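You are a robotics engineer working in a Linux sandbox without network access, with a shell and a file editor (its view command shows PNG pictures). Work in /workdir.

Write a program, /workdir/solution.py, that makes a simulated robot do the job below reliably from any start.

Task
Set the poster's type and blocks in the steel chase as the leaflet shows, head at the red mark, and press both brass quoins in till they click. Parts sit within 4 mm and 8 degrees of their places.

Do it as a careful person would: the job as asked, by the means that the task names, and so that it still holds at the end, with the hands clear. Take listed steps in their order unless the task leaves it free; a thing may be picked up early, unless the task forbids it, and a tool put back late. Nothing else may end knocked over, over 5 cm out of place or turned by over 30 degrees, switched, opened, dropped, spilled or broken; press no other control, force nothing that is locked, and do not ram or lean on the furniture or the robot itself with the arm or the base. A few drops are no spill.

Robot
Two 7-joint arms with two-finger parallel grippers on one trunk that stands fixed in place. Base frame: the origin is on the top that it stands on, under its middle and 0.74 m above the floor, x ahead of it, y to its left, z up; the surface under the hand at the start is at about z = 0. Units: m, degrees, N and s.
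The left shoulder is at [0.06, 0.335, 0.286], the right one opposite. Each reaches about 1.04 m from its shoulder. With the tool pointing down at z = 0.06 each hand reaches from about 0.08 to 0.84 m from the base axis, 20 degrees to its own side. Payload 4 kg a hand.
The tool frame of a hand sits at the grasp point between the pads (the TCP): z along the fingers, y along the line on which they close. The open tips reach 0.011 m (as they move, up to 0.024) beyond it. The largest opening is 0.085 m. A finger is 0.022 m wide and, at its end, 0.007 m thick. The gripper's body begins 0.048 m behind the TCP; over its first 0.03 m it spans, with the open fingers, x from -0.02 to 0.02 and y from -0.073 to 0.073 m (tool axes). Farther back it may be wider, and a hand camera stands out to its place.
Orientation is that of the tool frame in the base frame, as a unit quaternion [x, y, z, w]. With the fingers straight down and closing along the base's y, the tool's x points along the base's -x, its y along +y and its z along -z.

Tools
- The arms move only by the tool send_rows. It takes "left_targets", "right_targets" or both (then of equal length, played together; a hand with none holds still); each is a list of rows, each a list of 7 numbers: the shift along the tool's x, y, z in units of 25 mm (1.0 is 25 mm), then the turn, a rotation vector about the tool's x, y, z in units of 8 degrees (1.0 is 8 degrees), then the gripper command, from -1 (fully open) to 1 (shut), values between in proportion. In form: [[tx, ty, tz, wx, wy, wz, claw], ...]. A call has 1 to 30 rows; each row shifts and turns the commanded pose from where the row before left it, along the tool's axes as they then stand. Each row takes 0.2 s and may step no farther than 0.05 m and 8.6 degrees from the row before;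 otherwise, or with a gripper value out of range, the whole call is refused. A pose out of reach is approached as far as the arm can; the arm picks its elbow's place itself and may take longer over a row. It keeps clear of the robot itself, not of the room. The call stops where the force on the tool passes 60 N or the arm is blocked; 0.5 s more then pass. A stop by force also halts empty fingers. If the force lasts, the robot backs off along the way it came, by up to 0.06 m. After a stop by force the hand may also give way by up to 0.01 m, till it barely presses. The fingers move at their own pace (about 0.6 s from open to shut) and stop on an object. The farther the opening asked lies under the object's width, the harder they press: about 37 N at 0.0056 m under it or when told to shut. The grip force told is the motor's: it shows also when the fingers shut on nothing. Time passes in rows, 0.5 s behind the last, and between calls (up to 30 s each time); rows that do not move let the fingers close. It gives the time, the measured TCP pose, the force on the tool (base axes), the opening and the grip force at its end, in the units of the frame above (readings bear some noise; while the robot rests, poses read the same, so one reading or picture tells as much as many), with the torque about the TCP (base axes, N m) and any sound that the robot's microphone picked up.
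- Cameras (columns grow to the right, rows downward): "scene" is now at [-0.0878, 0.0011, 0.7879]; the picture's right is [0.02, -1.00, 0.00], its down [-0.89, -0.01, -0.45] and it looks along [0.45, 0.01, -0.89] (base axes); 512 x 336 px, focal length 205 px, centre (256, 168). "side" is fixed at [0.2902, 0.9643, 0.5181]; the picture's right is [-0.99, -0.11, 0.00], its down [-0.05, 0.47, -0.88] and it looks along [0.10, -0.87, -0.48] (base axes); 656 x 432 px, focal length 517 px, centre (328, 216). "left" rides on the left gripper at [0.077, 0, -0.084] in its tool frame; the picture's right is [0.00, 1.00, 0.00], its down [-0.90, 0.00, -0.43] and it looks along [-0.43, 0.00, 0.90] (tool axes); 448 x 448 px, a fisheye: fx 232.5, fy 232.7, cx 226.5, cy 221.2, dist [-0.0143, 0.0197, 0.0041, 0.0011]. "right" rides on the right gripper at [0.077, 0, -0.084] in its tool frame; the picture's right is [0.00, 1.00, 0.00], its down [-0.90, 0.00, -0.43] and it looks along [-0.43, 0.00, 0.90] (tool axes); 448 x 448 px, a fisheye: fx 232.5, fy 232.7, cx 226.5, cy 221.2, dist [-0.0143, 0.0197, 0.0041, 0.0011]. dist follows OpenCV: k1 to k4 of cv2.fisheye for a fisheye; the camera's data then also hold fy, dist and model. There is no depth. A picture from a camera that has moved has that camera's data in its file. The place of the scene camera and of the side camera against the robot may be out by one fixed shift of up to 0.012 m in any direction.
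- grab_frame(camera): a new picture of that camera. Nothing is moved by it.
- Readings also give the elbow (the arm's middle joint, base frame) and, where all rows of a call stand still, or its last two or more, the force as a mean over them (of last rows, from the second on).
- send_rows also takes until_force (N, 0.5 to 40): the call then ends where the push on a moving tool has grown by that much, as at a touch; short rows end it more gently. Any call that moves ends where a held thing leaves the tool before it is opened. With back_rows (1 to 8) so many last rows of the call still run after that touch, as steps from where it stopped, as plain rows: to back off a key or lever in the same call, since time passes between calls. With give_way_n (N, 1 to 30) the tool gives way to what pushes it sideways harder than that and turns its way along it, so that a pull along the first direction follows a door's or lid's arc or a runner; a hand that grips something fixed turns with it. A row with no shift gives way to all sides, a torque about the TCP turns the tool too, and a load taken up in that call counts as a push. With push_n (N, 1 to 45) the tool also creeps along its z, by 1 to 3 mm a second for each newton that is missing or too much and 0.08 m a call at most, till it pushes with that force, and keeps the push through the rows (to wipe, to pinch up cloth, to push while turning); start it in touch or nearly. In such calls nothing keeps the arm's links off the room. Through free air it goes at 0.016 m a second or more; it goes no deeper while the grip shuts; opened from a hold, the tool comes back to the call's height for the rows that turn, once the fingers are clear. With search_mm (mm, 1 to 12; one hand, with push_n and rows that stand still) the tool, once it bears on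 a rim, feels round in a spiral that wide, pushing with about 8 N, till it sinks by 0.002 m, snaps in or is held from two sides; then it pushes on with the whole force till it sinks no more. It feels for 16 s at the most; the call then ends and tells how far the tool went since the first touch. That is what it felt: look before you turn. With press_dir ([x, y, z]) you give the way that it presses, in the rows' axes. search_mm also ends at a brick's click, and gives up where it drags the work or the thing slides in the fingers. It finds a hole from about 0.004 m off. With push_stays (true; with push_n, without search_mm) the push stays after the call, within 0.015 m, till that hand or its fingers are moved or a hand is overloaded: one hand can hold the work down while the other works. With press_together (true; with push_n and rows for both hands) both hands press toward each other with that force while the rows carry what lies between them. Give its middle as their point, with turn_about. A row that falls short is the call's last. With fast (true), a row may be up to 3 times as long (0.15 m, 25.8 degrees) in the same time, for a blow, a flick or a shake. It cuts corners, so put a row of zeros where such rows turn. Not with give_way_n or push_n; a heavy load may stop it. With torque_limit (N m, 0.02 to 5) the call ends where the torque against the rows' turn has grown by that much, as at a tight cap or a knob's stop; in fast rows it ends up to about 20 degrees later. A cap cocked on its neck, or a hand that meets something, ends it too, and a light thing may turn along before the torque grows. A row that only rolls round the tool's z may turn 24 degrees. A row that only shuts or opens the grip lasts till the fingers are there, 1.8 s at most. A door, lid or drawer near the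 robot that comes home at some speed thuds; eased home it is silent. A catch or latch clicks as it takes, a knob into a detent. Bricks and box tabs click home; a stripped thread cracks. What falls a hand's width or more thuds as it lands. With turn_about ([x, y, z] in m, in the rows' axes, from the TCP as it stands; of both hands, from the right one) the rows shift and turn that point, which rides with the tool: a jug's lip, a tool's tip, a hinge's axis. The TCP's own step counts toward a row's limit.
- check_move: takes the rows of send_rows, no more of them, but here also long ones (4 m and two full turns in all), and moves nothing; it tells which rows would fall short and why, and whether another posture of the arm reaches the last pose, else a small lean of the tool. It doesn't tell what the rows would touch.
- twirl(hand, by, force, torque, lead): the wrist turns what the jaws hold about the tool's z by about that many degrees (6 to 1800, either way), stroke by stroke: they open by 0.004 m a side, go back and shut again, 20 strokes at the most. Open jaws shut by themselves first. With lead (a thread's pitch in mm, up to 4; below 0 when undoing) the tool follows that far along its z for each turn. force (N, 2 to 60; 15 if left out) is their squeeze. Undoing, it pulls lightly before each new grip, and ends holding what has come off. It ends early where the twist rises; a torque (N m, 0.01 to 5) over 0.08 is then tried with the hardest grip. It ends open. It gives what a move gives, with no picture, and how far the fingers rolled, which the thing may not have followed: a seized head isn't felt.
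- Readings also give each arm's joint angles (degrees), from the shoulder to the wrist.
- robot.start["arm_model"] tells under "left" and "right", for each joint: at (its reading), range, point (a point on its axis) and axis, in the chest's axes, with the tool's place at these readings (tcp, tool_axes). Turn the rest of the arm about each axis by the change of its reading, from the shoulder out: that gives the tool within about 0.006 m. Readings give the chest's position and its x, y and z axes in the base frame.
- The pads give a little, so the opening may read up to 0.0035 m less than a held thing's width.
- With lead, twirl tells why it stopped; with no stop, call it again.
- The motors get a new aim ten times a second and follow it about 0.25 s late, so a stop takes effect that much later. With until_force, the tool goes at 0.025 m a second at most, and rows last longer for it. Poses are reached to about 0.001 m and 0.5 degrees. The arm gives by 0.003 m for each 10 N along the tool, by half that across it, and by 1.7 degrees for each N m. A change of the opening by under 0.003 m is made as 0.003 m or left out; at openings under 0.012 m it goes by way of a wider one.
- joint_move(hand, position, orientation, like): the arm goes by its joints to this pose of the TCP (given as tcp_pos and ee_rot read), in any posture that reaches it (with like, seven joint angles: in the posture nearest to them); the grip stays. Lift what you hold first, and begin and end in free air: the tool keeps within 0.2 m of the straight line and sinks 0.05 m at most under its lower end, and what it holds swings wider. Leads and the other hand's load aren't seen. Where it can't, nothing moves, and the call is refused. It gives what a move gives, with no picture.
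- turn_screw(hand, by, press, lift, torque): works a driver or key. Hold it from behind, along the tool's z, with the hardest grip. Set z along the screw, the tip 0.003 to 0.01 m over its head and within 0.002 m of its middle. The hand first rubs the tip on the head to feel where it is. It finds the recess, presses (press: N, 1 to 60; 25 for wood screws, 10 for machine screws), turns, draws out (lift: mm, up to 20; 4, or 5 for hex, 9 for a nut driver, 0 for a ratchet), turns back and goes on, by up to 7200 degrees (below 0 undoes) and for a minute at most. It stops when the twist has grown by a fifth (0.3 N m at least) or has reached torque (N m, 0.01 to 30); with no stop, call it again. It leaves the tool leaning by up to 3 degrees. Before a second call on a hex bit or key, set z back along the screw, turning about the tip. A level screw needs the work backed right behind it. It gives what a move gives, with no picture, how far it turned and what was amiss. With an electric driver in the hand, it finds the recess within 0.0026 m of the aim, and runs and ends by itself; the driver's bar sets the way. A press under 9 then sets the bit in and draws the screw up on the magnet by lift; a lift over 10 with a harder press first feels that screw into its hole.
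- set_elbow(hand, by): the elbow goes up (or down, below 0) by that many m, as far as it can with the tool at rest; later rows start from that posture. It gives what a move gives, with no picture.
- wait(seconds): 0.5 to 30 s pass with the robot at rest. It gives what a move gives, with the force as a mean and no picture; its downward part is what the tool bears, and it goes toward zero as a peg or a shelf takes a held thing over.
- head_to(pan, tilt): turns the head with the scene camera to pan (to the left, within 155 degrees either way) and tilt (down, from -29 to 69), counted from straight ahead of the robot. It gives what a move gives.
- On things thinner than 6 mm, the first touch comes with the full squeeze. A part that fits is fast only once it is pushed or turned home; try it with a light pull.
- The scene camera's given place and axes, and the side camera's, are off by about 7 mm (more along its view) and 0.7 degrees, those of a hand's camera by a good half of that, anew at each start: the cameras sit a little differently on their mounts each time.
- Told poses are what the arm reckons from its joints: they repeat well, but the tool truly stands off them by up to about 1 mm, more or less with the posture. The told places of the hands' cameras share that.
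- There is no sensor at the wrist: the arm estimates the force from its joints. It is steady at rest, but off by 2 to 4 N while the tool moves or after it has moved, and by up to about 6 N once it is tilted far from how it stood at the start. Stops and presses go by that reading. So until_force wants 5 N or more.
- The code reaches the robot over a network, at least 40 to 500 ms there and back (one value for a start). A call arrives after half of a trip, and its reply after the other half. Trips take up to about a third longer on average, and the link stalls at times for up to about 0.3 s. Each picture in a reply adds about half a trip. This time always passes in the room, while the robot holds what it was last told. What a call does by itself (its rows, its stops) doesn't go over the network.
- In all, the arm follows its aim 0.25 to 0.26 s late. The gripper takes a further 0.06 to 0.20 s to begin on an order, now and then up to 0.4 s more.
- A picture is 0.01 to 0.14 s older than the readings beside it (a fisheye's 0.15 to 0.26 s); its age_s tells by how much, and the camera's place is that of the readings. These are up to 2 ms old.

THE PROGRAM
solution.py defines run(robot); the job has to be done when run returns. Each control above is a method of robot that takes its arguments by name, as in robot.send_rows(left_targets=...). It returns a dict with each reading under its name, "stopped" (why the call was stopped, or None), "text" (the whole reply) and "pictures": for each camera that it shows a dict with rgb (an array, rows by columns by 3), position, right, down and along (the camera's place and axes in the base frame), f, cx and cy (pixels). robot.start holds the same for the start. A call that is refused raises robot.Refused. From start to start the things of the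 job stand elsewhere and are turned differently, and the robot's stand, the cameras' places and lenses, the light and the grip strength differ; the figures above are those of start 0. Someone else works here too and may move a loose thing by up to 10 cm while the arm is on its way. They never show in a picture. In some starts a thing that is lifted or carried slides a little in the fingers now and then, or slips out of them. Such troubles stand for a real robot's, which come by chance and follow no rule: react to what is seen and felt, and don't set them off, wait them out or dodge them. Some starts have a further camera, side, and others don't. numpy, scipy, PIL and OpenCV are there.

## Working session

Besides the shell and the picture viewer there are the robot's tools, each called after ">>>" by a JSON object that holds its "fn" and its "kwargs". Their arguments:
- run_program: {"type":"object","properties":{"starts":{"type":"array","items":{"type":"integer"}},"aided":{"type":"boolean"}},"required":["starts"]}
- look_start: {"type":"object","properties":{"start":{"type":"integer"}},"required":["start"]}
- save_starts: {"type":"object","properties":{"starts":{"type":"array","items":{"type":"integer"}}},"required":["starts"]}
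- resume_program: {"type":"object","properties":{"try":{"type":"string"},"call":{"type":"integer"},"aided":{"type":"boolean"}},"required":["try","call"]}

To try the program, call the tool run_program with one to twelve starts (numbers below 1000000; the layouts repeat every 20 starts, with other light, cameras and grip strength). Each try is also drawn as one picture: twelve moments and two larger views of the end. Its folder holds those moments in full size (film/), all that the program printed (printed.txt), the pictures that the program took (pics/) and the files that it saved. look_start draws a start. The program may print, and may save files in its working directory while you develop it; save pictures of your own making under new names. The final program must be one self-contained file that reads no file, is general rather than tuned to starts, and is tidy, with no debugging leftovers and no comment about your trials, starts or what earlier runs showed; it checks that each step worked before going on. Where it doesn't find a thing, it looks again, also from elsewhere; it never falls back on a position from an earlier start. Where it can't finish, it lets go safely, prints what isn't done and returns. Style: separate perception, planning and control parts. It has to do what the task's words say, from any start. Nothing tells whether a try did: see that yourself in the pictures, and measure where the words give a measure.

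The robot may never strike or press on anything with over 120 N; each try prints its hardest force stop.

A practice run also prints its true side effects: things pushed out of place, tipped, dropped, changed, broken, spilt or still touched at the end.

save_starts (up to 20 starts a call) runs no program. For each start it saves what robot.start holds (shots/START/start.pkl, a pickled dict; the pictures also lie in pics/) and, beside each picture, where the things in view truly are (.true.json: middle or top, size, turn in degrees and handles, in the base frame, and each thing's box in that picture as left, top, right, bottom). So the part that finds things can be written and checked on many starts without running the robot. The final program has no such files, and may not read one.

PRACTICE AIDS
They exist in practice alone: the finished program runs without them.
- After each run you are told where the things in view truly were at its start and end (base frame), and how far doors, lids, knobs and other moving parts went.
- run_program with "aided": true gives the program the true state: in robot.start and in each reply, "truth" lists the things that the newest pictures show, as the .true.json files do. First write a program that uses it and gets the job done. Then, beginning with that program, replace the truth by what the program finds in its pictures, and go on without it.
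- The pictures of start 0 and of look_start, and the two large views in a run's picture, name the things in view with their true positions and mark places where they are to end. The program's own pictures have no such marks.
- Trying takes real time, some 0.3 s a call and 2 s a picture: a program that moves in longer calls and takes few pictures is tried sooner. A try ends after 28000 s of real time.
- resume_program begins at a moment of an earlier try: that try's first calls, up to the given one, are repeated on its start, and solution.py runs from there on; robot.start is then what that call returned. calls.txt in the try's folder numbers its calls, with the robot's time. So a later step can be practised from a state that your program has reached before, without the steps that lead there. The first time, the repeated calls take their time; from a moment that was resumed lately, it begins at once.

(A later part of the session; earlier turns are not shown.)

```bash
cd /workdir && ls && wc -l src/* && cat src/a_head.py src/b_things.py
```

```text
base.py
dump_truth.py
m1.py
m2.py
m3.py
m4.pkl
m4.py
m5.py
m6.py
m7.py
met.py
pics
runs
shots
solution.py
src
start0
t1.py
v
  126 src/a_head.py
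  188 src/b_things.py
  275 src/c_view.py
   85 src/e_arm.py
   92 src/g_ctl.py
   32 src/t_survey.py
  798 total
"""Sets the poster forme in the steel chase and locks it with the two quoins.

Lengths are in millimetres and angles in degrees; a pose is a 4 x 4 matrix in the base frame.
The file has four parts: what the things look like, perception, planning and control.
"""
import functools
import itertools
import math
from collections import namedtuple

import cv2
import numpy as np
from scipy import ndimage
from scipy.optimize import linear_sum_assignment
from scipy.spatial.transform import Rotation

X, Y, Z = np.eye(3)


def pose(rotation=np.eye(3), place=(0, 0, 0)):
    result = np.eye(4)
    result[:3, :3], result[:3, 3] = rotation, place
    return result


def shift(x=0.0, y=0.0, z=0.0):
    return pose(place=(x, y, z))


def turn(vector):
    """The pose that turns by a rotation vector."""
    return pose(cv2.Rodrigues(np.radians(np.asarray(vector, float)))[0])


def inverse(frame):
    return pose(frame[:3, :3].T, -frame[:3, :3].T @ frame[:3, 3])


def apply(frame, points):
    return np.asarray(points) @ frame[:3, :3].T + frame[:3, 3]


def rotation_vector(frame):
    return Rotation.from_matrix(frame[:3, :3]).as_rotvec(degrees=True)


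def nudged(frame, step):
    """The pose shifted along and turned about its own axes by a vector of six."""
    return frame @ shift(*step[:3]) @ turn(step[3:])


def offset(frame, other):
    """The vector of six that nudges one pose onto the other."""
    between = inverse(frame) @ other
    return np.concatenate([between[:3, 3], rotation_vector(between)])


def apart(frame, other):
    """Distance and angle between two poses."""
    step = offset(frame, other)
    return np.linalg.norm(step[:3]), np.linalg.norm(step[3:])


def unit(vectors):
    return vectors / (np.linalg.norm(vectors, axis=-1, keepdims=True) + 1e-12)


def heading(vector):
    return math.degrees(math.atan2(vector[1], vector[0]))


def wrapped(angle):
    return (angle + 180) % 360 - 180


def swing(start, end):
    """The rotation vector of the shortest turn from one direction to another."""
    normal = np.cross(start, end)
    return unit(normal) * math.degrees(math.atan2(np.linalg.norm(normal), start @ end))


class Boxes(namedtuple("Boxes", "frames halves")):
    """A body made of boxes: the pose of each one's middle and its half sizes."""

    @staticmethod
    def spanning(*spans):
        spans = np.array(spans, float)
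        return Boxes(np.array([shift(*middle) for middle in spans.mean(2)]), np.ptp(spans, axis=2) / 2)

    @staticmethod
    def joined(bodies):
        return Boxes(*(np.concatenate(arrays) for arrays in zip(*bodies)))

    def at(self, frame):
        return Boxes(frame @ self.frames, self.halves)

    def only(self, chosen):
        return Boxes(self.frames[chosen], self.halves[chosen])

    def points(self, count=2):
        """A lattice of points in each box; two a side gives the corners."""
        lattice = np.array(list(itertools.product(np.linspace(-1, 1, count), repeat=3)))
        turned = (lattice * self.halves[:, None]) @ self.frames[:, :3, :3].transpose(0, 2, 1)
        return turned + self.frames[:, None, :3, 3]

    def hide(self, points, eye, grown=-0.2):
        """For each point, whether a box lies between it and the eye."""
        start = (points - self.frames[:, None, :3, 3]) @ self.frames[:, :3, :3]
        way = (eye - points) @ self.frames[:, :3, :3] + 1e-9
        half = self.halves[:, None] + grown
        near, far = (-half - start) / way, (half - start) / way
        enter, leave = np.minimum(near, far).max(2), np.maximum(near, far).min(2)
        return (np.maximum(enter, 0) < np.minimum(leave, 1)).any(0)

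    def gaps(self, other):
        """For each pair of boxes their widest gap along a separating axis, negative on overlap."""
        mine = self.frames[:, None, :3, :3].transpose(0, 1, 3, 2)
        theirs = other.frames[None, :, :3, :3].transpose(0, 1, 3, 2)
        mine, theirs = np.broadcast_arrays(mine, theirs)
        crossed = np.cross(mine[:, :, :, None], theirs[:, :, None]).reshape(*mine.shape[:2], 9, 3)
        axes = np.concatenate([mine, theirs, unit(crossed + 1e-6)], axis=2).transpose(0, 1, 3, 2)
        between = other.frames[None, :, None, :3, 3] - self.frames[:, None, None, :3, 3]
        reach = self.halves[:, None, None] @ np.abs(mine @ axes) + other.halves[None, :, None] @ np.abs(theirs @ axes)
        return (np.abs(between @ axes) - reach).max(axis=(2, 3))


# ======================================================================================
# The things: their shapes, and the forme that the leaflet shows
# ======================================================================================

TABLE, PALE, BROWN, INK, BLUE, GREEN, BRASS = range(7)

# Points along edges. An outer edge shows where either of its two faces does, any other where
# both do. `dark` points to the darker side where that is known, and is zero elsewhere.
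Edges = namedtuple("Edges", "points along face other_face outer dark")


def edge(start, end, spacing, face, other_face, outer=False, dark=(0, 0, 0)):
    start, end = np.array(start, float), np.array(end, float)
    count = max(1, round(np.linalg.norm(end - start) / spacing))
    return [(start + (end - start) * (i + 0.5) / count, unit(end - start), face, other_face, outer, dark)
            for i in range(count)]


def box_edges(span, spacing):
    samples = []
    for axis, first, second in itertools.product(range(3), (0, 1), (0, 1)):
        a, b = (axis + 1) % 3, (axis + 2) % 3
        ends = np.zeros((2, 3))
        ends[:, axis], ends[:, a], ends[:, b] = span[axis], span[a][first], span[b][second]
        samples += edge(*ends, spacing, np.eye(3)[a] * (2 * first - 1), np.eye(3)[b] * (2 * second - 1), True)
    return samples


def outline_edges(outline, foot, top, spacing, darker=1):
    """The edges of a flat or raised figure that lies to the left of its outline."""
    samples = []
    for start, end in zip(outline, outline[1:] + outline[:1]):
        inward = np.cross(Z, unit(np.subtract((*end, 0), (*start, 0))))
        for height, wall in [(top, Z)] if top == foot else [(top, inward), (foot, -inward)]:
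            samples += edge((*start, height), (*end, height), spacing, Z, wall, dark=darker * inward)
    return samples


def bundled(samples):
    return Edges(*(np.array(column) for column in zip(*samples)))


def rectangle(left, right, low, high):
    return [(left, low), (right, low), (right, high), (left, high)]


def arc(x, y, radius, start, end):
    angles = np.radians(np.linspace(start, end, 9 if radius > 5 else 5))
    return [(x + radius * math.cos(angle), y + radius * math.sin(angle)) for angle in angles]


def half_turned(outline):
    return outline + [(-x, -y) for x, y in outline]


class Shape:
    """A kind of part. Its frame is in the middle of its body: x along the line, y to the head, z up."""

    def __init__(self, name, size, top, sides, figure=(), relief=0.0, knob=None, reversible=False):
        self.name, self.top, self.sides, self.reversible = name, top, sides, reversible
        self.figure, self.relief = figure, relief
        self.half = np.array(size) / 2
        width, length, height = self.half
        self.spans = [((-width, width), (-length, length), (-height, height))]
        if knob:
            self.spans.append(((-knob[0] / 2, knob[0] / 2), (-knob[1] / 2, knob[1] / 2), (height, height + knob[2])))
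        self.solid = self.bulk = Boxes.spanning(*self.spans)
        if relief:
            raised = ((2 - width, width - 2), (3 - length, length - 3), (height, height + relief))
            self.bulk = Boxes.spanning(*self.spans, raised)
        self.ink = np.zeros((401, 401), np.uint8)
        if figure:
            cv2.fillPoly(self.ink, [np.round(np.array(line) * 5 + 200).astype(np.int32) for line in figure], 1)
        self.is_stick, self.is_quoin = top == PALE, top == BRASS

    def inked(self, points):
        cells = np.clip(np.round(points[..., :2] * 5 + 200), 0, 400).astype(int)
        return self.ink[cells[..., 1], cells[..., 0]] > 0

    @functools.lru_cache(maxsize=None)
    def edges(self, spacing=1.6):
        width, length, height = self.half
        samples = [sample for span in self.spans for sample in box_edges(span, spacing)]
        if self.relief:
            for outline in self.figure:
                samples += outline_edges(outline, height, height + self.relief, spacing)
        elif self.figure:
            border = rectangle(3.2 - width, width - 3.2, 3.2 - length, length - 3.2)
            samples += outline_edges(border[::-1], height - 0.8, height, spacing)
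        return bundled(samples)

    def hides(self, points, eye):
        hidden = self.solid.hide(points, eye)
        if self.relief and eye[2] > self.half[2] + self.relief:
            for level in self.half[2] + self.relief * np.array([0.5, 0.99]):
                share = (level - points[:, 2]) / (eye[2] - points[:, 2])
                hidden |= (share > 0) & self.inked(points + share[:, None] * (eye - points))
        return hidden


class Chase:
    """The steel frame. Its own frame is in the middle of its floor, y toward the red mark."""

    inner = np.array([80.25, 98.2])
    outer = np.array([92.3, 110.2])
    foot, rim = -4.5, 11.5
    head_mark = (-22.2, 22.2, 100.4, 110.2)
    quoin_marks = [(-66.2, -17.9, -106.6, -102.4), (17.9, 66.2, -106.6, -102.4)]

    def __init__(self):
        (x, y), (far_x, far_y), height = self.inner, self.outer, (self.foot, self.rim)
        self.solid = self.bulk = Boxes.spanning(
            ((-far_x, -x), (-far_y, far_y), height), ((x, far_x), (-far_y, far_y), height),
            ((-far_x, far_x), (-far_y, -y), height), ((-far_x, far_x), (y, far_y), height),
            ((-far_x, far_x), (-far_y, far_y), (self.foot, 0)))

    @functools.lru_cache(maxsize=None)
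    def edges(self, spacing=3.0):
        (x, y), (far_x, far_y) = self.inner, self.outer
        samples = outline_edges(rectangle(-far_x, far_x, -far_y, far_y), self.rim, self.rim, spacing, 0)
        samples += outline_edges(rectangle(-x, x, -y, y), self.rim, self.rim, spacing, 0)
        samples += outline_edges(rectangle(-x, x, -y, y), 0, 0, spacing, -1)
        for mark in [self.head_mark] + self.quoin_marks:
            samples += outline_edges(rectangle(*mark), self.rim + 0.1, self.rim + 0.1, spacing, 0)
        return bundled(samples)

    def hides(self, points, eye):
        return self.solid.hide(points, eye)


class OpenPads:
    """The outline of the two open finger pads in the tool's frame, as the hand's camera sees it."""

    @staticmethod
    def edges():
        samples = []
        for side in (-1, 1):
            inside, outside = 42.66 * side, 49.07 * side
            samples += edge((-10.9, inside, -20), (-10.9, inside, 6), 1, X, X, dark=X)
            samples += edge((-6, inside, 11.05), (6, inside, 11.05), 1, X, X, dark=-Z)
            samples += edge((11, inside + side, 7.6), (11, outside - side, 7.6), 0.5, X, X, dark=-Z)
            samples += edge((11, outside, 0), (11, outside, 6), 1, X, X, dark=-side * Y)
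        return bundled(samples)

    @staticmethod
    def hides(points, _eye):
        return np.zeros(len(points), bool)


def wood_type(name, width, *figure, reversible=False):
    return Shape(name, (width, 40, 20), BROWN, BROWN, figure, relief=3.0, reversible=reversible)


CHASE = Chase()
T = wood_type("letter T", 33.6, [(-3.75, -17), (3.75, -17), (3.75, 10), (14.6, 10), (14.6, 17), (-14.6, 17),
                                 (-14.6, 10), (-3.75, 10)])
N = wood_type("letter N", 38.9, half_turned([(-17.3, -17), (-9.7, -17), (9.8, 5.9), (9.8, -17), (17.3, -17)]),
              reversible=True)
I = wood_type("letter I", 18.8, half_turned([(-7.2, -17), (7.2, -17), (7.2, -10.7), (3.75, -10.7), (3.75, 10.7),
                                             (7.2, 10.7)]), reversible=True)
R = wood_type("letter R", 35.2, [(-15.3, -17), (-7.2, -17), (2.8, -5), (8, -5), (8, -17), (15.4, -17), (15.4, 17)]
              + arc(-3.3, 6, 11.1, 90, 254), [(8, 10), (8, 2)] + arc(-3.3, 6, 4.1, 270, 90))
P = wood_type("letter P", 32.0, [(6.4, -5), (6.4, -17), (13.9, -17), (13.9, 17)] + arc(-2.3, 6, 11.1, 90, 270),
              [(6.4, 10), (6.4, 2)] + arc(-2.3, 6, 4.1, 270, 90))
E = wood_type("letter E", 26.4, [(-11.1, -17), (11.1, -17), (11.1, 17), (-11.1, 17), (-11.1, 10), (3.6, 10),
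                                 (3.6, 3.3), (-8, 3.3), (-8, -3.3), (3.6, -3.3), (3.6, -10), (-11.1, -10)])
L = wood_type("letter L", 24.9, [(-10.3, -17), (10.3, -17), (10.3, 17), (2.8, 17), (2.8, -10), (-10.3, -10)])
A = wood_type("letter A", 36.0, [(-15.7, -17), (-8.2, -17), (-6, -10.2), (6, -10.2), (8.2, -17), (15.7, -17),
                                 (4.7, 17), (-4.7, 17)], [(-3.9, -3.7), (0, 8.4), (3.9, -3.7)])
S = wood_type("letter S", 27.8, half_turned([(11.6, -17), (11.6, -10)] + arc(-1.2, -6.75, 3.35, 270, 90)
                                            + arc(1.2, 6.75, 10.35, -90, 90)), reversible=True)
STAR = wood_type("star ornament", 21.2, half_turned([(0, -14), (2.4, -3.3), (8.8, 0), (2.4, 3.3)]), reversible=True)
FISH = Shape("fish block", (72, 54, 23), BLUE, BROWN,
             [[(-29, 0), (-22, -6.8), (-14, -11), (-4, -11.9), (2.3, -17), (2, -10), (17, -1.3), (29, -11), (25, 0),
               (29, 11), (17, 1.3), (4.5, 8.9), (1.9, 18.8), (-7.5, 11.9), (-14, 11), (-22, 6.8)]])
FERN = Shape("fern block", (72, 54, 23), GREEN, BROWN,
             [[(-24, -7.5), (-14, -12), (-8, -9.5), (-1, -4), (8, 1), (28, 6.3), (19, 11.5), (4, 14), (-10, 12),
               (-21, 8), (-26.5, 3)]])
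LONG_STICK = Shape("long stick", (159, 14, 14), PALE, PALE, reversible=True)
SHORT_STICK = Shape("short stick", (14.6, 54, 14), PALE, PALE, reversible=True)
QUOIN = Shape("quoin", (47.6, 17.7, 14), BRASS, BRASS, knob=(27.3, 10.6, 11), reversible=True)

# The leaflet's steps from the head down, each line from left to right as seen from the foot.
LEAFLET = [[T, N, I, R, P], [LONG_STICK], [FISH, SHORT_STICK, FERN], [LONG_STICK],
           [STAR, E, L, A, S, STAR], [LONG_STICK], [QUOIN, QUOIN]]
BOARD_TOP = 6.0
```

```bash
cd /workdir && cat src/c_view.py
```

```text
# ======================================================================================
# The hand's shape
# ======================================================================================

WIDE_OPEN = 85.0
CAMERA_PLACE = np.array([77.0, 0.0, -84.0])
PAD_HALF_WIDTH, PAD_THICKNESS = 11.0, 7.0


def tip_reach(opening):
    """How far the finger tips stand beyond the tool's origin."""
    return math.sqrt(57.5 ** 2 - (opening / 2 - 5.7) ** 2) - 33.0


@functools.lru_cache(maxsize=200)
def hand_body(opening):
    """The hand in the tool's frame: four boxes for each finger, the palm, then what lies behind it."""
    tip, inside, pieces = tip_reach(opening), opening / 2, []
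    finger = Boxes.joined([
        Boxes.spanning(((-PAD_HALF_WIDTH, PAD_HALF_WIDTH), (inside, inside + PAD_THICKNESS), (tip - 38, tip)),
                       ((-8, 8), (inside + 1, inside + 14), (tip - 40, tip - 6)),
                       ((-19.5, 19.5), (inside, max(inside + 33, 68)), (-90, tip - 38))),
        Boxes.spanning(((-10, 10), (-8, 0), (-38, 0))).at(shift(0, inside + 14, tip - 9.5) @ turn(27 * X))])
    pieces += [finger, finger.at(turn(180 * Z))]
    pieces.append(Boxes.spanning(
        ((-20, 20), (-44, 44), (-106, -48)), ((-38, 38), (-38, 38), (-265, -104)), ((-56, -30), (-18, 18), (-124, -85)),
        ((36, 101), (-15, 15), (-132, -83)), ((30, 82), (-48, 48), (-174, -140)), ((-48, 48), (-48, 48), (-360, -265))))
    return Boxes.joined(pieces)


# ======================================================================================
# Perception
# ======================================================================================


class Camera:
    """What is learnt about one camera: how it truly sits on its mount, and how it renders the board's wood."""

    def __init__(self):
        self.error = np.eye(4)
        self.wood = None


class View:
    """One picture, with the place it was taken from and the pixels that the robot does not cover."""

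    def __init__(self, picture, camera, limbs, tool=None, opening=WIDE_OPEN):
        axes = Rotation.from_matrix(np.column_stack([picture[key] for key in ("right", "down", "along")]))
        self.told = pose(axes.as_matrix(), 1000 * np.array(picture["position"]))
        self.camera, self.tool = camera, tool
        self.image = np.asarray(picture["rgb"], np.float32)
        self.focal = np.array([picture["f"], picture.get("fy", picture["f"])], np.float32)
        self.centre = np.array([picture["cx"], picture["cy"]], np.float32)
        self.fisheye = [float(k) for k in picture["dist"]] if picture.get("model") == "fisheye" else None
        self.open = self._open_pixels(limbs, opening)

    @property
    def frame(self):
        return self.told @ self.camera.error

    @property
    def eye(self):
        return self.frame[:3, 3]

    def lens(self, x, y, z):
        """Column and row of points given in the camera's own axes."""
        if self.fisheye:
            radius = np.sqrt(x * x + y * y) + 1e-6
            angle = np.arctan2(radius, z)
            square, (k1, k2, k3, k4) = angle * angle, self.fisheye
            scale = angle * (1 + square * (k1 + square * (k2 + square * (k3 + square * k4)))) / radius
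        else:
            scale = 1 / np.maximum(z, 1)
        return self.centre[0] + self.focal[0] * x * scale, self.centre[1] + self.focal[1] * y * scale

    def project(self, points):
        return np.stack(self.lens(*np.moveaxis(apply(inverse(self.frame), points), -1, 0)), axis=-1)

    def sample(self, pixels, image=None):
        """Interpolated values at a two-dimensional array of pixel positions."""
        return cv2.remap(self.image if image is None else image, pixels.astype(np.float32), None,
                         cv2.INTER_CUBIC, borderMode=cv2.BORDER_REPLICATE)

    def shows(self, pixels):
        cells = np.clip(np.round(pixels), 0, np.array(self.open.shape[::-1]) - 1).astype(int)
        return self.open[cells[..., 1], cells[..., 0]]

    def _open_pixels(self, limbs, opening):
        rows, columns = self.image.shape[:2]
        covered = np.full((rows, columns), 1 if self.fisheye else 0, np.uint8)
        cv2.circle(covered, (columns // 2, rows // 2), int(0.56 * columns), 0, -1)
        cv2.rectangle(covered, (0, 0), (columns - 1, rows - 1), 1, 3)
        for start, end, radius in limbs:
            for point in np.linspace(start, end, 25):
                way = point - self.eye
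                if way @ self.frame[:3, 2] > max(radius, 0.3 * np.linalg.norm(way)):
                    across = unit(np.cross(way, X))
                    ring = [point + apply(turn(unit(way) * angle), radius * across) for angle in range(0, 360, 45)]
                    cv2.fillConvexPoly(covered, self.project(ring).astype(np.int32), 1)
        if self.tool is not None:
            for box in hand_body(round(opening)).only(slice(9)).at(self.tool).points(3):
                cv2.fillConvexPoly(covered, cv2.convexHull(self.project(box).astype(np.int32)), 1)
        return cv2.dilate(covered, np.ones((5, 5), np.uint8)) == 0


# ---- Fitting a shape's edges to pictures ----

# For each edge point in sight: how far off the nearest edge in the picture is (pixels), how clear
# that edge is (0 to 1), and how its place changes as the point moves (pixels a millimetre).
Matches = namedtuple("Matches", "points miss weight slope")


def edges_in_sight(shape, frame, view, others):
    edges, eye = shape.edges(), apply(inverse(frame), view.eye)
    toward = unit(eye - edges.points)
    facing = np.stack([(toward * edges.face).sum(1), (toward * edges.other_face).sum(1)])
    most, least = facing.max(0), facing.min(0)
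    chosen = np.where(edges.outer, (most > 0.15) & ((least < 0) | (least > 0.12)), (least > 0) & (most > 0.15))
    chosen &= ~shape.hides(edges.points, eye) & (np.abs((toward * edges.along).sum(1)) < 0.97)
    points = apply(frame, edges.points)
    chosen &= view.shows(view.project(points))
    if others is not None and chosen.any():
        chosen[chosen] = ~others.hide(points[chosen] + 2 * unit(view.eye - points[chosen]), view.eye, 0.5)
    return points[chosen], edges.along[chosen] @ frame[:3, :3].T, edges.dark[chosen] @ frame[:3, :3].T


def match_edges(shape, frame, view, reach, others=None):
    points, along, dark = edges_in_sight(shape, frame, view, others)
    if not len(points):
        return Matches(points, np.zeros(0), np.zeros(0), points)
    pixels = view.project(points)
    change = view.project(points[:, None] + 0.5 * np.eye(3)) - view.project(points[:, None] - 0.5 * np.eye(3))
    tangent = unit(np.einsum("ni,nij->nj", along, change))
    normal = tangent[:, ::-1] * (-1, 1)
    slope = np.einsum("nij,nj->ni", change, normal)
    steps = np.arange(-reach - 1, reach + 1.01, 0.25)
    line = pixels[:, None] + steps[:, None] * normal[:, None]
    profile = sum(view.sample(line + side * tangent[:, None]) for side in (-1.2, 0, 1.2)) / 3
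    rise = (profile[:, 4:] - profile[:, :-4]) / (profile.mean(axis=(1, 2), keepdims=True) + 25)
    strength = np.linalg.norm(rise, axis=2)
    before, here, after = strength[:, :-2], strength[:, 1:-1], strength[:, 2:]
    right_way = rise[:, 1:-1, 0] * (slope * dark).sum(1)[:, None] <= 0
    steps = steps[3:-3]
    appeal = ((here >= before) & (here > after) & right_way) * here * np.exp(-1.4 * (steps / reach) ** 2)
    best = np.arange(len(points)), appeal.argmax(1)
    bend = np.minimum(before[best] - 2 * here[best] + after[best], -1e-9)
    miss = steps[best[1]] + np.clip(0.125 * (before[best] - after[best]) / bend, -0.25, 0.25)
    return Matches(points, miss, (appeal[best] > 0) * np.clip((here[best] - 0.035) / 0.1, 0, 1), slope)


def leverage(matches, frame):
    """How the matched edges move in the picture when they are nudged in the given frame."""
    slope, arm = matches.slope @ frame[:3, :3], apply(inverse(frame), matches.points)
    return np.hstack([slope, np.radians(np.cross(arm, slope))])


def robust_step(rows, matches, drift, slack, scale):
    """The step that best closes the misses, held back by how far the unknowns may drift."""
    rows = np.vstack(rows)
    miss, weight = (np.concatenate([getattr(each, key) for each in matches]) for key in ("miss", "weight"))
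    stiffness, step = 1 / np.square(slack), np.zeros(len(drift))
    for _ in range(5):
        weighted = rows.T * (weight / (1 + ((miss - rows @ step) / scale) ** 2))
        step = np.linalg.solve(weighted @ rows + np.diag(stiffness), weighted @ miss - stiffness * drift)
    return step


def fit_edges(shape, guess, views, slack, others=None, reaches=(4, 3, 2, 1.5)):
    """The pose near the guess at which the shape's edges lie on those in the pictures."""
    frame = guess
    for reach in reaches:
        matches = [match_edges(shape, frame, view, reach, others) for view in views]
        rows = [leverage(each, frame) for each in matches]
        frame = nudged(frame, robust_step(rows, matches, offset(guess, frame), slack, reach / 3))
    return frame


def edge_support(shape, frame, views, others=None):
    """The share of the shape's edge points in sight that the pictures bear out, and their number."""
    matches = [match_edges(shape, frame, view, 2, others) for view in views]
    found = np.concatenate([(np.abs(each.miss) < 0.9) * np.minimum(4 * each.weight, 1) for each in matches])
    return (found.mean() if len(found) else 0.0), len(found)


# ---- Finding the chase, and learning the cameras from it ----


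def table_grid(cell, height):
    """Points over the table top: rows run along x and columns along y."""
    x, y = np.meshgrid(np.arange(-100, 800, cell), np.arange(-900, 900, cell), indexing="ij")
    return np.stack([x, y, np.full(x.shape, height)], axis=-1).astype(float)


def chase_looks(image):
    """Brightness and two hues, which tell wood, steel and the red mark apart in any light."""
    red, green, blue = np.moveaxis(np.log(np.maximum(image, 0) + 12), -1, 0)
    return np.stack([0.3 * green, 1.5 * (red - green), 1.5 * (green - blue)], axis=-1).astype(np.float32)


def spot_chase(view):
    """The chase's rough pose anywhere in the view and how like it the picture is there (up to 1)."""
    cell, span = 4, 39
    grid = table_grid(cell, BOARD_TOP - CHASE.foot + CHASE.rim)
    plan = chase_looks(view.sample(view.project(grid), cv2.GaussianBlur(view.image, (0, 0), 0.6)))
    drawing = np.full((8 * span + 1, 8 * span + 1, 3), (190, 155, 105), np.float32)
    (x, y), (far_x, far_y) = CHASE.inner, CHASE.outer
    patches = [((-far_x, far_x, -far_y, far_y), (65, 62, 62)), ((-x, x, -y, y), (140, 133, 128)),
               (CHASE.head_mark, (200, 65, 55))] + [(mark, (190, 150, 70)) for mark in CHASE.quoin_marks]
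    for patch, colour in patches:
        left, right, low, high = np.round(np.array(patch) + cell * span).astype(int)
        drawing[left:right, low:high] = colour
    drawing, best = chase_looks(cv2.GaussianBlur(drawing, (0, 0), 2.5)), (-1, None)
    for yaw in range(0, 360, 5):
        warp = cv2.getRotationMatrix2D((cell * span, cell * span), yaw, 1) / cell
        template = cv2.warpAffine(drawing, warp, (2 * span + 1,) * 2, borderMode=cv2.BORDER_REPLICATE)[5:-5, 5:-5]
        _, likeness, _, (column, row) = cv2.minMaxLoc(cv2.matchTemplate(plan, template, cv2.TM_CCOEFF_NORMED))
        if likeness > best[0]:
            best = likeness, shift(*grid[row + span - 5, column + span - 5] - CHASE.rim * Z) @ turn(yaw * Z)
    return best[1], best[0]


def wood_colour(views, chase):
    """The colour of the board round the chase."""
    x, y = CHASE.outer + 22
    ring = apply(chase, bundled(outline_edges(rectangle(-x, x, -y, y), CHASE.foot, CHASE.foot, 4)).points)
    seen = [view.sample(view.project(ring[None]))[0][view.shows(view.project(ring))] for view in views]
    logs = np.log(np.maximum(np.concatenate(seen), 1))
    level = logs.mean(1, keepdims=True)
    return np.exp(np.median(logs - level, axis=0) + np.median(level)).astype(np.float32)


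def calibrate(camera, views, chase):
    """Finds how a hand camera sits from its pictures of the chase and of its own open fingers.

    Returns the chase's pose."""
    pads, first = OpenPads(), views[0]
    blend = View.__new__(View)
    blend.__dict__.update(first.__dict__, image=sum(view.image for view in views) / len(views),
                          open=np.ones_like(first.open))

    def pad_match(place):
        camera.error = shift(*place)
        matches = match_edges(pads, first.tool, blend, 4)
        return (matches.weight * np.exp(-(matches.miss / 3) ** 2)).sum()

    sideways = np.arange(-6, 6.1, 1.5)
    camera.error = shift(*max(itertools.product(sideways, sideways, np.arange(-15, 15.1, 3)), key=pad_match))
    slack = np.array([3, 3, 6, 0.5, 0.5, 0.5, 30, 30, 0.5, 0.1, 0.1, 10])

    def adjust(frame, pictures, reaches):
        level = frame
        for reach in reaches:
            matches = [match_edges(pads, first.tool, blend, reach)]
            rows = [np.hstack([-leverage(matches[0], blend.frame), np.zeros((len(matches[0].miss), 6))])]
            for view in pictures:
                found = match_edges(CHASE, frame, view, reach)
                matches.append(found._replace(weight=0.2 * found.weight))
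                rows.append(np.hstack([-leverage(found, view.frame), leverage(found, frame)]))
            drift = np.concatenate([offset(np.eye(4), camera.error), offset(level, frame)])
            step = robust_step(rows, matches, drift, slack, reach / 3)
            camera.error, frame = nudged(camera.error, step[:6]), nudged(frame, step[6:])
        return frame

    adjust(chase, [], (4, 3, 2))
    return adjust(snap_chase(chase, first), views, (4, 4, 3, 3, 2, 2, 2))


def snap_chase(guess, view, others=None):
    """The chase's exact pose from a guess that may be a finger's breadth out."""
    slack = (20, 20, 0.1, 0.02, 0.02, 10)
    fits = [fit_edges(CHASE, guess @ shift(x, y), [view], slack, others, (8, 6, 4, 2))
            for x, y in itertools.product((-16, -8, 0, 8, 16), repeat=2)]
    return max(fits, key=lambda frame: edge_support(CHASE, frame, [view], others)[0])
```

```bash
cd /workdir && cat src/e_arm.py src/g_ctl.py src/t_survey.py; cat runs/007_start20/log.txt
```

```text
# ======================================================================================
# Planning
# ======================================================================================

DOWN = turn(180 * Y)
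ROW_LENGTH, ROW_TURN = 36.0, 7.5


def tool_pose(place, yaw, lean=(0, 0, 0)):
    """The tool pointing down, turned about the vertical and then leant by a level rotation vector."""
    return shift(*place) @ turn(lean) @ turn(yaw * Z) @ DOWN


def yaw_and_lean(tool):
    lean = swing(-Z, tool[:3, 2])
    return heading(-(turn(-lean) @ tool)[:3, 0]), lean


def straight(start, end, step=ROW_LENGTH, angle=ROW_TURN):
    """Evenly spaced poses after start, up to end."""
    between = offset(start, end)
    count = max(1, math.ceil(max(np.linalg.norm(between[:3]) / step, np.linalg.norm(between[3:]) / angle)))
    return [nudged(start, between * (i + 1) / count) for i in range(count)]


class Reach:
    """What one arm can do with its elbow up."""

    ROLL_LIMIT = 165

    def __init__(self, model, chest):
        points = apply(chest, 1000 * np.array(model["point"] + [model["tcp"]]))
        self.shoulder = points[1]
        self.upper, self.fore, self.hand = (np.linalg.norm(points[i + 2] - points[i]) for i in (1, 3, 5))
        self.roll_sign = np.sign(np.dot(model["axis"][6], model["tool_axes"][2]))
        self.nearest, self.farthest = self._span(model["range"][3][1] - 3), self._span(model["range"][3][0] + 22)

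    def _span(self, bend):
        return math.sqrt(self.upper ** 2 + self.fore ** 2 + 2 * self.upper * self.fore * math.cos(math.radians(bend)))

    def wrist(self, tool):
        return tool[:3, 3] - self.hand * tool[:3, 2]

    def elbow(self, tool):
        way = self.wrist(tool) - self.shoulder
        span = np.linalg.norm(way)
        along = (span ** 2 + self.upper ** 2 - self.fore ** 2) / (2 * span)
        upward = unit(Z - way * way[2] / span ** 2)
        return self.shoulder + along * way / span + math.sqrt(max(self.upper ** 2 - along ** 2, 0)) * upward

    def roll(self, tool):
        """The last joint's turn about the tool's z; zero with the camera away from the elbow."""
        return -heading((self.wrist(tool) - self.elbow(tool)) @ tool[:3, :3])

    def allows(self, tool):
        wrist = self.wrist(tool)
        if not self.nearest <= np.linalg.norm(wrist - self.shoulder) <= self.farthest:
            return False
        forearm = unit(wrist - self.elbow(tool))
        bend = swing(forearm, tool[:3, 2])
        downward = bend @ unit(np.cross(Z, wrist - self.shoulder))
        return 10 < np.linalg.norm(bend) < 108 and downward > 5 and abs(self.roll(tool)) < self.ROLL_LIMIT

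    def sweep(self, start, end, roll, turning=(0, 1)):
        """Poses from start to end that keep off the shoulder and turn the way the last joint can.

        `roll` is that joint's turn at the start, `turning` the stretch of the way over which the tool turns."""
        (yaw, lean), (end_yaw, end_lean) = yaw_and_lean(start), yaw_and_lean(end)
        bearing = heading(self.wrist(end) - self.shoulder) - heading(self.wrist(start) - self.shoulder)
        expected = wrapped(bearing) - (self.roll(end) - roll)
        spin = expected + wrapped(end_yaw - yaw - expected)
        shares, poses = np.linspace(0, 1, 25), [start]
        for share, turned in zip(shares[1:], np.interp(shares[1:], turning, (0, 1))):
            tool = tool_pose(start[:3, 3] + share * (end[:3, 3] - start[:3, 3]), yaw + turned * spin,
                             lean + turned * (end_lean - lean))
            way = self.wrist(tool) - self.shoulder
            lacking = math.sqrt(max(self.nearest ** 2 - way[2] ** 2, 0)) - np.linalg.norm(way[:2])
            poses.append(shift(*max(lacking, 0) * unit(way[:2])) @ tool)
        steps = np.array([apart(a, b) for a, b in zip(poses, poses[1:])]) / (ROW_LENGTH, ROW_TURN)
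        done = np.concatenate([[0], np.cumsum(steps.max(1) + 1e-6)])
        marks = np.interp(np.linspace(0, done[-1], math.ceil(done[-1]) + 1)[1:-1], done, range(len(poses)))
        return [nudged(poses[int(mark)], mark % 1 * offset(poses[int(mark)], poses[int(mark) + 1]))
                for mark in marks] + [end]


# ======================================================================================
# Control
# ======================================================================================


class Setback(Exception):
    """A step did not work out; the job goes on from what is then seen."""


class Rig:
    """The robot with its two arms, and its latest readings."""

    def __init__(self, robot):
        self.robot, self.reading = robot, robot.start
        chest = pose(np.array(robot.start["chest axes"]).T, 1000 * np.array(robot.start["chest position"]))
        self.arms = [Arm(self, side, Reach(robot.start["arm_model"][side], chest)) for side in ("left", "right")]
        self.head = Camera()

    def call(self, control, **arguments):
        try:
            reply = getattr(self.robot, control)(**arguments)
        except self.robot.Refused as refusal:
            raise Setback(f"{control} was refused: {refusal}") from refusal
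        if "left_tcp_pos" in reply:
            self.reading = reply
        return reply

    def limbs(self, looking=None):
        """The robot's links as rods (start, end, radius), without the hand that looks."""
        rods = [((0, 0, 0), (0, 0, 300), 65)]
        for arm in self.arms:
            shoulder, wrist = arm.reach.shoulder, arm.reach.wrist(arm.tool)
            rods += [(shoulder * (1, 1, 0), shoulder, 52), (shoulder, arm.elbow, 62), (arm.elbow, wrist, 56)]
            if arm is not looking:
                rods.append((wrist, arm.tool[:3, 3], 85))
        return rods

    def head_view(self):
        return View(self.call("grab_frame", camera="scene")["pictures"]["scene"], self.head, self.limbs())


class Arm:
    """One arm with its gripper and camera."""

    def __init__(self, rig, side, reach):
        self.rig, self.side, self.reach = rig, side, reach
        self.camera = Camera()
        self.asked_opening = WIDE_OPEN

    def read(self, name):
        return np.array(self.rig.reading[f"{self.side}_{name}"], float)

    @property
    def tool(self):
        return pose(Rotation.from_quat(self.read("ee_rot")).as_matrix(), 1000 * self.read("tcp_pos"))

    @property
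    def elbow(self):
        return 1000 * self.read("elbow")

    @property
    def opening(self):
        return 1000 * float(self.read("grip_width"))

    @property
    def roll(self):
        return self.reach.roll_sign * self.read("joint angles")[6]

    def rows(self, poses):
        claw = float(np.clip(1 - 2 * self.asked_opening / WIDE_OPEN, -1, 1))
        steps = [offset(a, b) / (25, 25, 25, 8, 8, 8) for a, b in zip([self.tool] + poses, poses)]
        return {f"{self.side}_targets": [step.tolist() + [claw] for step in steps]}

    def can_follow(self, poses):
        chosen = np.unique(np.linspace(0, len(poses) - 1, 30).round().astype(int))
        return "fall short" not in self.rig.call("check_move", **self.rows([poses[i] for i in chosen]))["text"]

    def follow(self, poses, **options):
        """Moves through the poses; returns why it stopped early, or None."""
        for chosen in np.array_split(np.array(poses), math.ceil(len(poses) / 28)):
            rows = self.rows(straight(self.tool, chosen[0], 48, 8.4) + list(chosen[1:]))
            reply = self.rig.call("send_rows", **rows, **options)
            distance, angle = apart(self.tool, chosen[-1])
            if reply["stopped"] or distance > 6 or angle > 4:
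                return reply["stopped"] or "the arm fell short"
        return None

    def view(self):
        picture = self.rig.call("grab_frame", camera=self.side)["pictures"][self.side]
        return View(picture, self.camera, self.rig.limbs(self), self.tool, self.opening)


import pickle,sys,time
def run(robot):
    sys.stdout=open('log.txt','w')
    rig=Rig(robot);out=[]
    orig=View.__init__
    def rec(self,picture,camera,limbs,tool=None,opening=WIDE_OPEN):
        orig(self,picture,camera,limbs,tool,opening)
        out.append((dict(picture),{id(rig.head):'scene',id(rig.arms[0].camera):'left',id(rig.arms[1].camera):'right'}[id(camera)],limbs,tool,opening,rig.reading.get('truth')))
    View.__init__=rec
    hv=rig.head_view();chase,lk=spot_chase(hv);print(chase[:3,3],heading(chase[:3,0]),lk)
    def go(arm,t):
        r=arm.follow(arm.reach.sweep(arm.tool,t,arm.roll)+[t]*2)
        print(arm.side,r,np.round(t[:3,3]),np.round(apart(arm.tool,t),1),round(arm.roll),round(arm.reach.roll(t)),np.round(arm.elbow-arm.reach.elbow(t)),rig.reading['clock'])
    def look(arm,pt,h,rolls):
        c=[]
        for yaw in range(0,360,10):
            t=tool_pose((0,0,0),yaw);t=shift(*(np.array([pt[0],pt[1],h])-apply(t,CAMERA_PLACE)))@t
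            if arm.reach.allows(t): c.append((abs(arm.reach.roll(t)-rolls),yaw,t))
        if not c: print('no view');return
        go(arm,min(c)[2]);return arm.view()
    def park(arm):
        s=np.sign(arm.reach.shoulder[1]);go(arm,tool_pose(arm.reach.shoulder+(270,s*190,40),s*-60))
    park(rig.arms[0])
    for arm in rig.arms[::-1]:
        s=np.sign(arm.reach.shoulder[1])
        vs=[look(arm,chase[:3,3],h,-s*r) for h,r in((250,130),(165,40),(210,-50))]
        t=time.time();sp=spot_chase(vs[0]);print(sp[0][:3,3],sp[1]);chase=calibrate(arm.camera,vs,sp[0] if sp[1]>.7 else chase);print('CAL',np.round(offset(np.eye(4),arm.camera.error),2),chase[:3,3],heading(chase[:3,0]),[edge_support(CHASE,chase,[v]) for v in vs],time.time()-t)
        for dx,dy,r in((-130,150,-50),(80,170,-30),(80,310,0),(-130,290,0),(-110,430,30),(80,450,60)):
            look(arm,chase[:3,3]+(dx,s*dy,0),285,-s*r)
        park(arm)
    pickle.dump(out,open('survey.pkl','wb'))
    sys.stdout.close(); sys.stdout=sys.__stdout__
[352.   64.   10.5] -90.00000000000001 0.9189435839653015
left None [326. 523. 326.] [1.3 0.3] -85 -85 [-4.  8. -0.] 11.2
right None [326. 136. 166.] [0.6 0.3] 107 131 [-97.  67. -27.] 19.6
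right None [280.  38.  81.] [0.5 0.3] 23 40 [-42.  28.  -4.] 23.5
right None [365. -12. 126.] [1.1 0.4] -53 -53 [ 5. -6.  1.] 27.0
[376.   76.   10.5] 0.9191275238990784
CAL [ 1.4   2.69  2.89 -0.29  0.45 -0.24] [370.45932238  80.17304313  10.39338344] -89.96031108373116 [(np.float32(1.0), 850), (np.float32(1.0), 551), (np.float32(1.0), 736)] 8.187283039093018
right None [ 254. -146.  201.] [1.  0.3] -57 -55 [ 1. -1. -0.] 33.7
right None [ 412. -157.  201.] [1.  0.5] -37 -33 [-5. 15. -1.] 36.2
right None [ 378. -256.  201.] [0.5 0.3] -13 -6 [-5. 21. -1.] 38.6
right None [ 181. -259.  201.] [1.9 0.3] -6 -8 [  8. -13.  -1.] 41.1
right None [ 194. -311.  201.] [1.5 0.2] 42 40 [  2. -13.  -0.] 44.4
right None [ 412. -303.  201.] [0.9 0.4] 62 65 [ 0. 11. -1.] 47.0
right None [ 333. -525.  326.] [1.6 0.3] 82 85 [ 3.  8. -0.] 49.9
left None [357.   4. 166.] [2.3 0.2] -155 -128 [106.  75. -29.] 54.1
left None [295.  94.  81.] [0.8 0.4] -92 -35 [162. 127. -71.] 57.8
left None [357. 156. 126.] [0.2 0.6] -14 50 [ 194.  198. -150.] 61.1
[372.   76.   10.5] 0.8997263312339783
CAL [-0.71 -0.25  5.74  0.66  0.41 -0.18] [370.74056645  79.06425329  10.41554403] -89.72195726903212 [(np.float32(0.97411764), 850), (np.float32(0.9826087), 575), (np.float32(0.9877451), 816)] 8.796132326126099
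left None [202. 296. 201.] [1.1 0.4] -26 46 [ 232.  242. -111.] 68.0
left None [392. 299. 201.] [0.8 0.2] -24 34 [ 118.  254. -137.] 70.5
left None [375. 376. 201.] [0.3 0.3] -53 -2 [ 32. 241. -95.] 73.2
left None [191. 310. 201.] [0.5 0.2] -96 -60 [ 70. 158. -27.] 75.6
left None [222. 442. 201.] [0.5 0.2] -86 -27 [-59. 274. -96.] 77.7
left None [437. 453. 201.] [0.6 0.2] -103 -63 [-21. 200. -72.] 80.2
left None [326. 523. 326.] [1.  0.3] -109 -85 [-56. 122. -25.] 82.6
```

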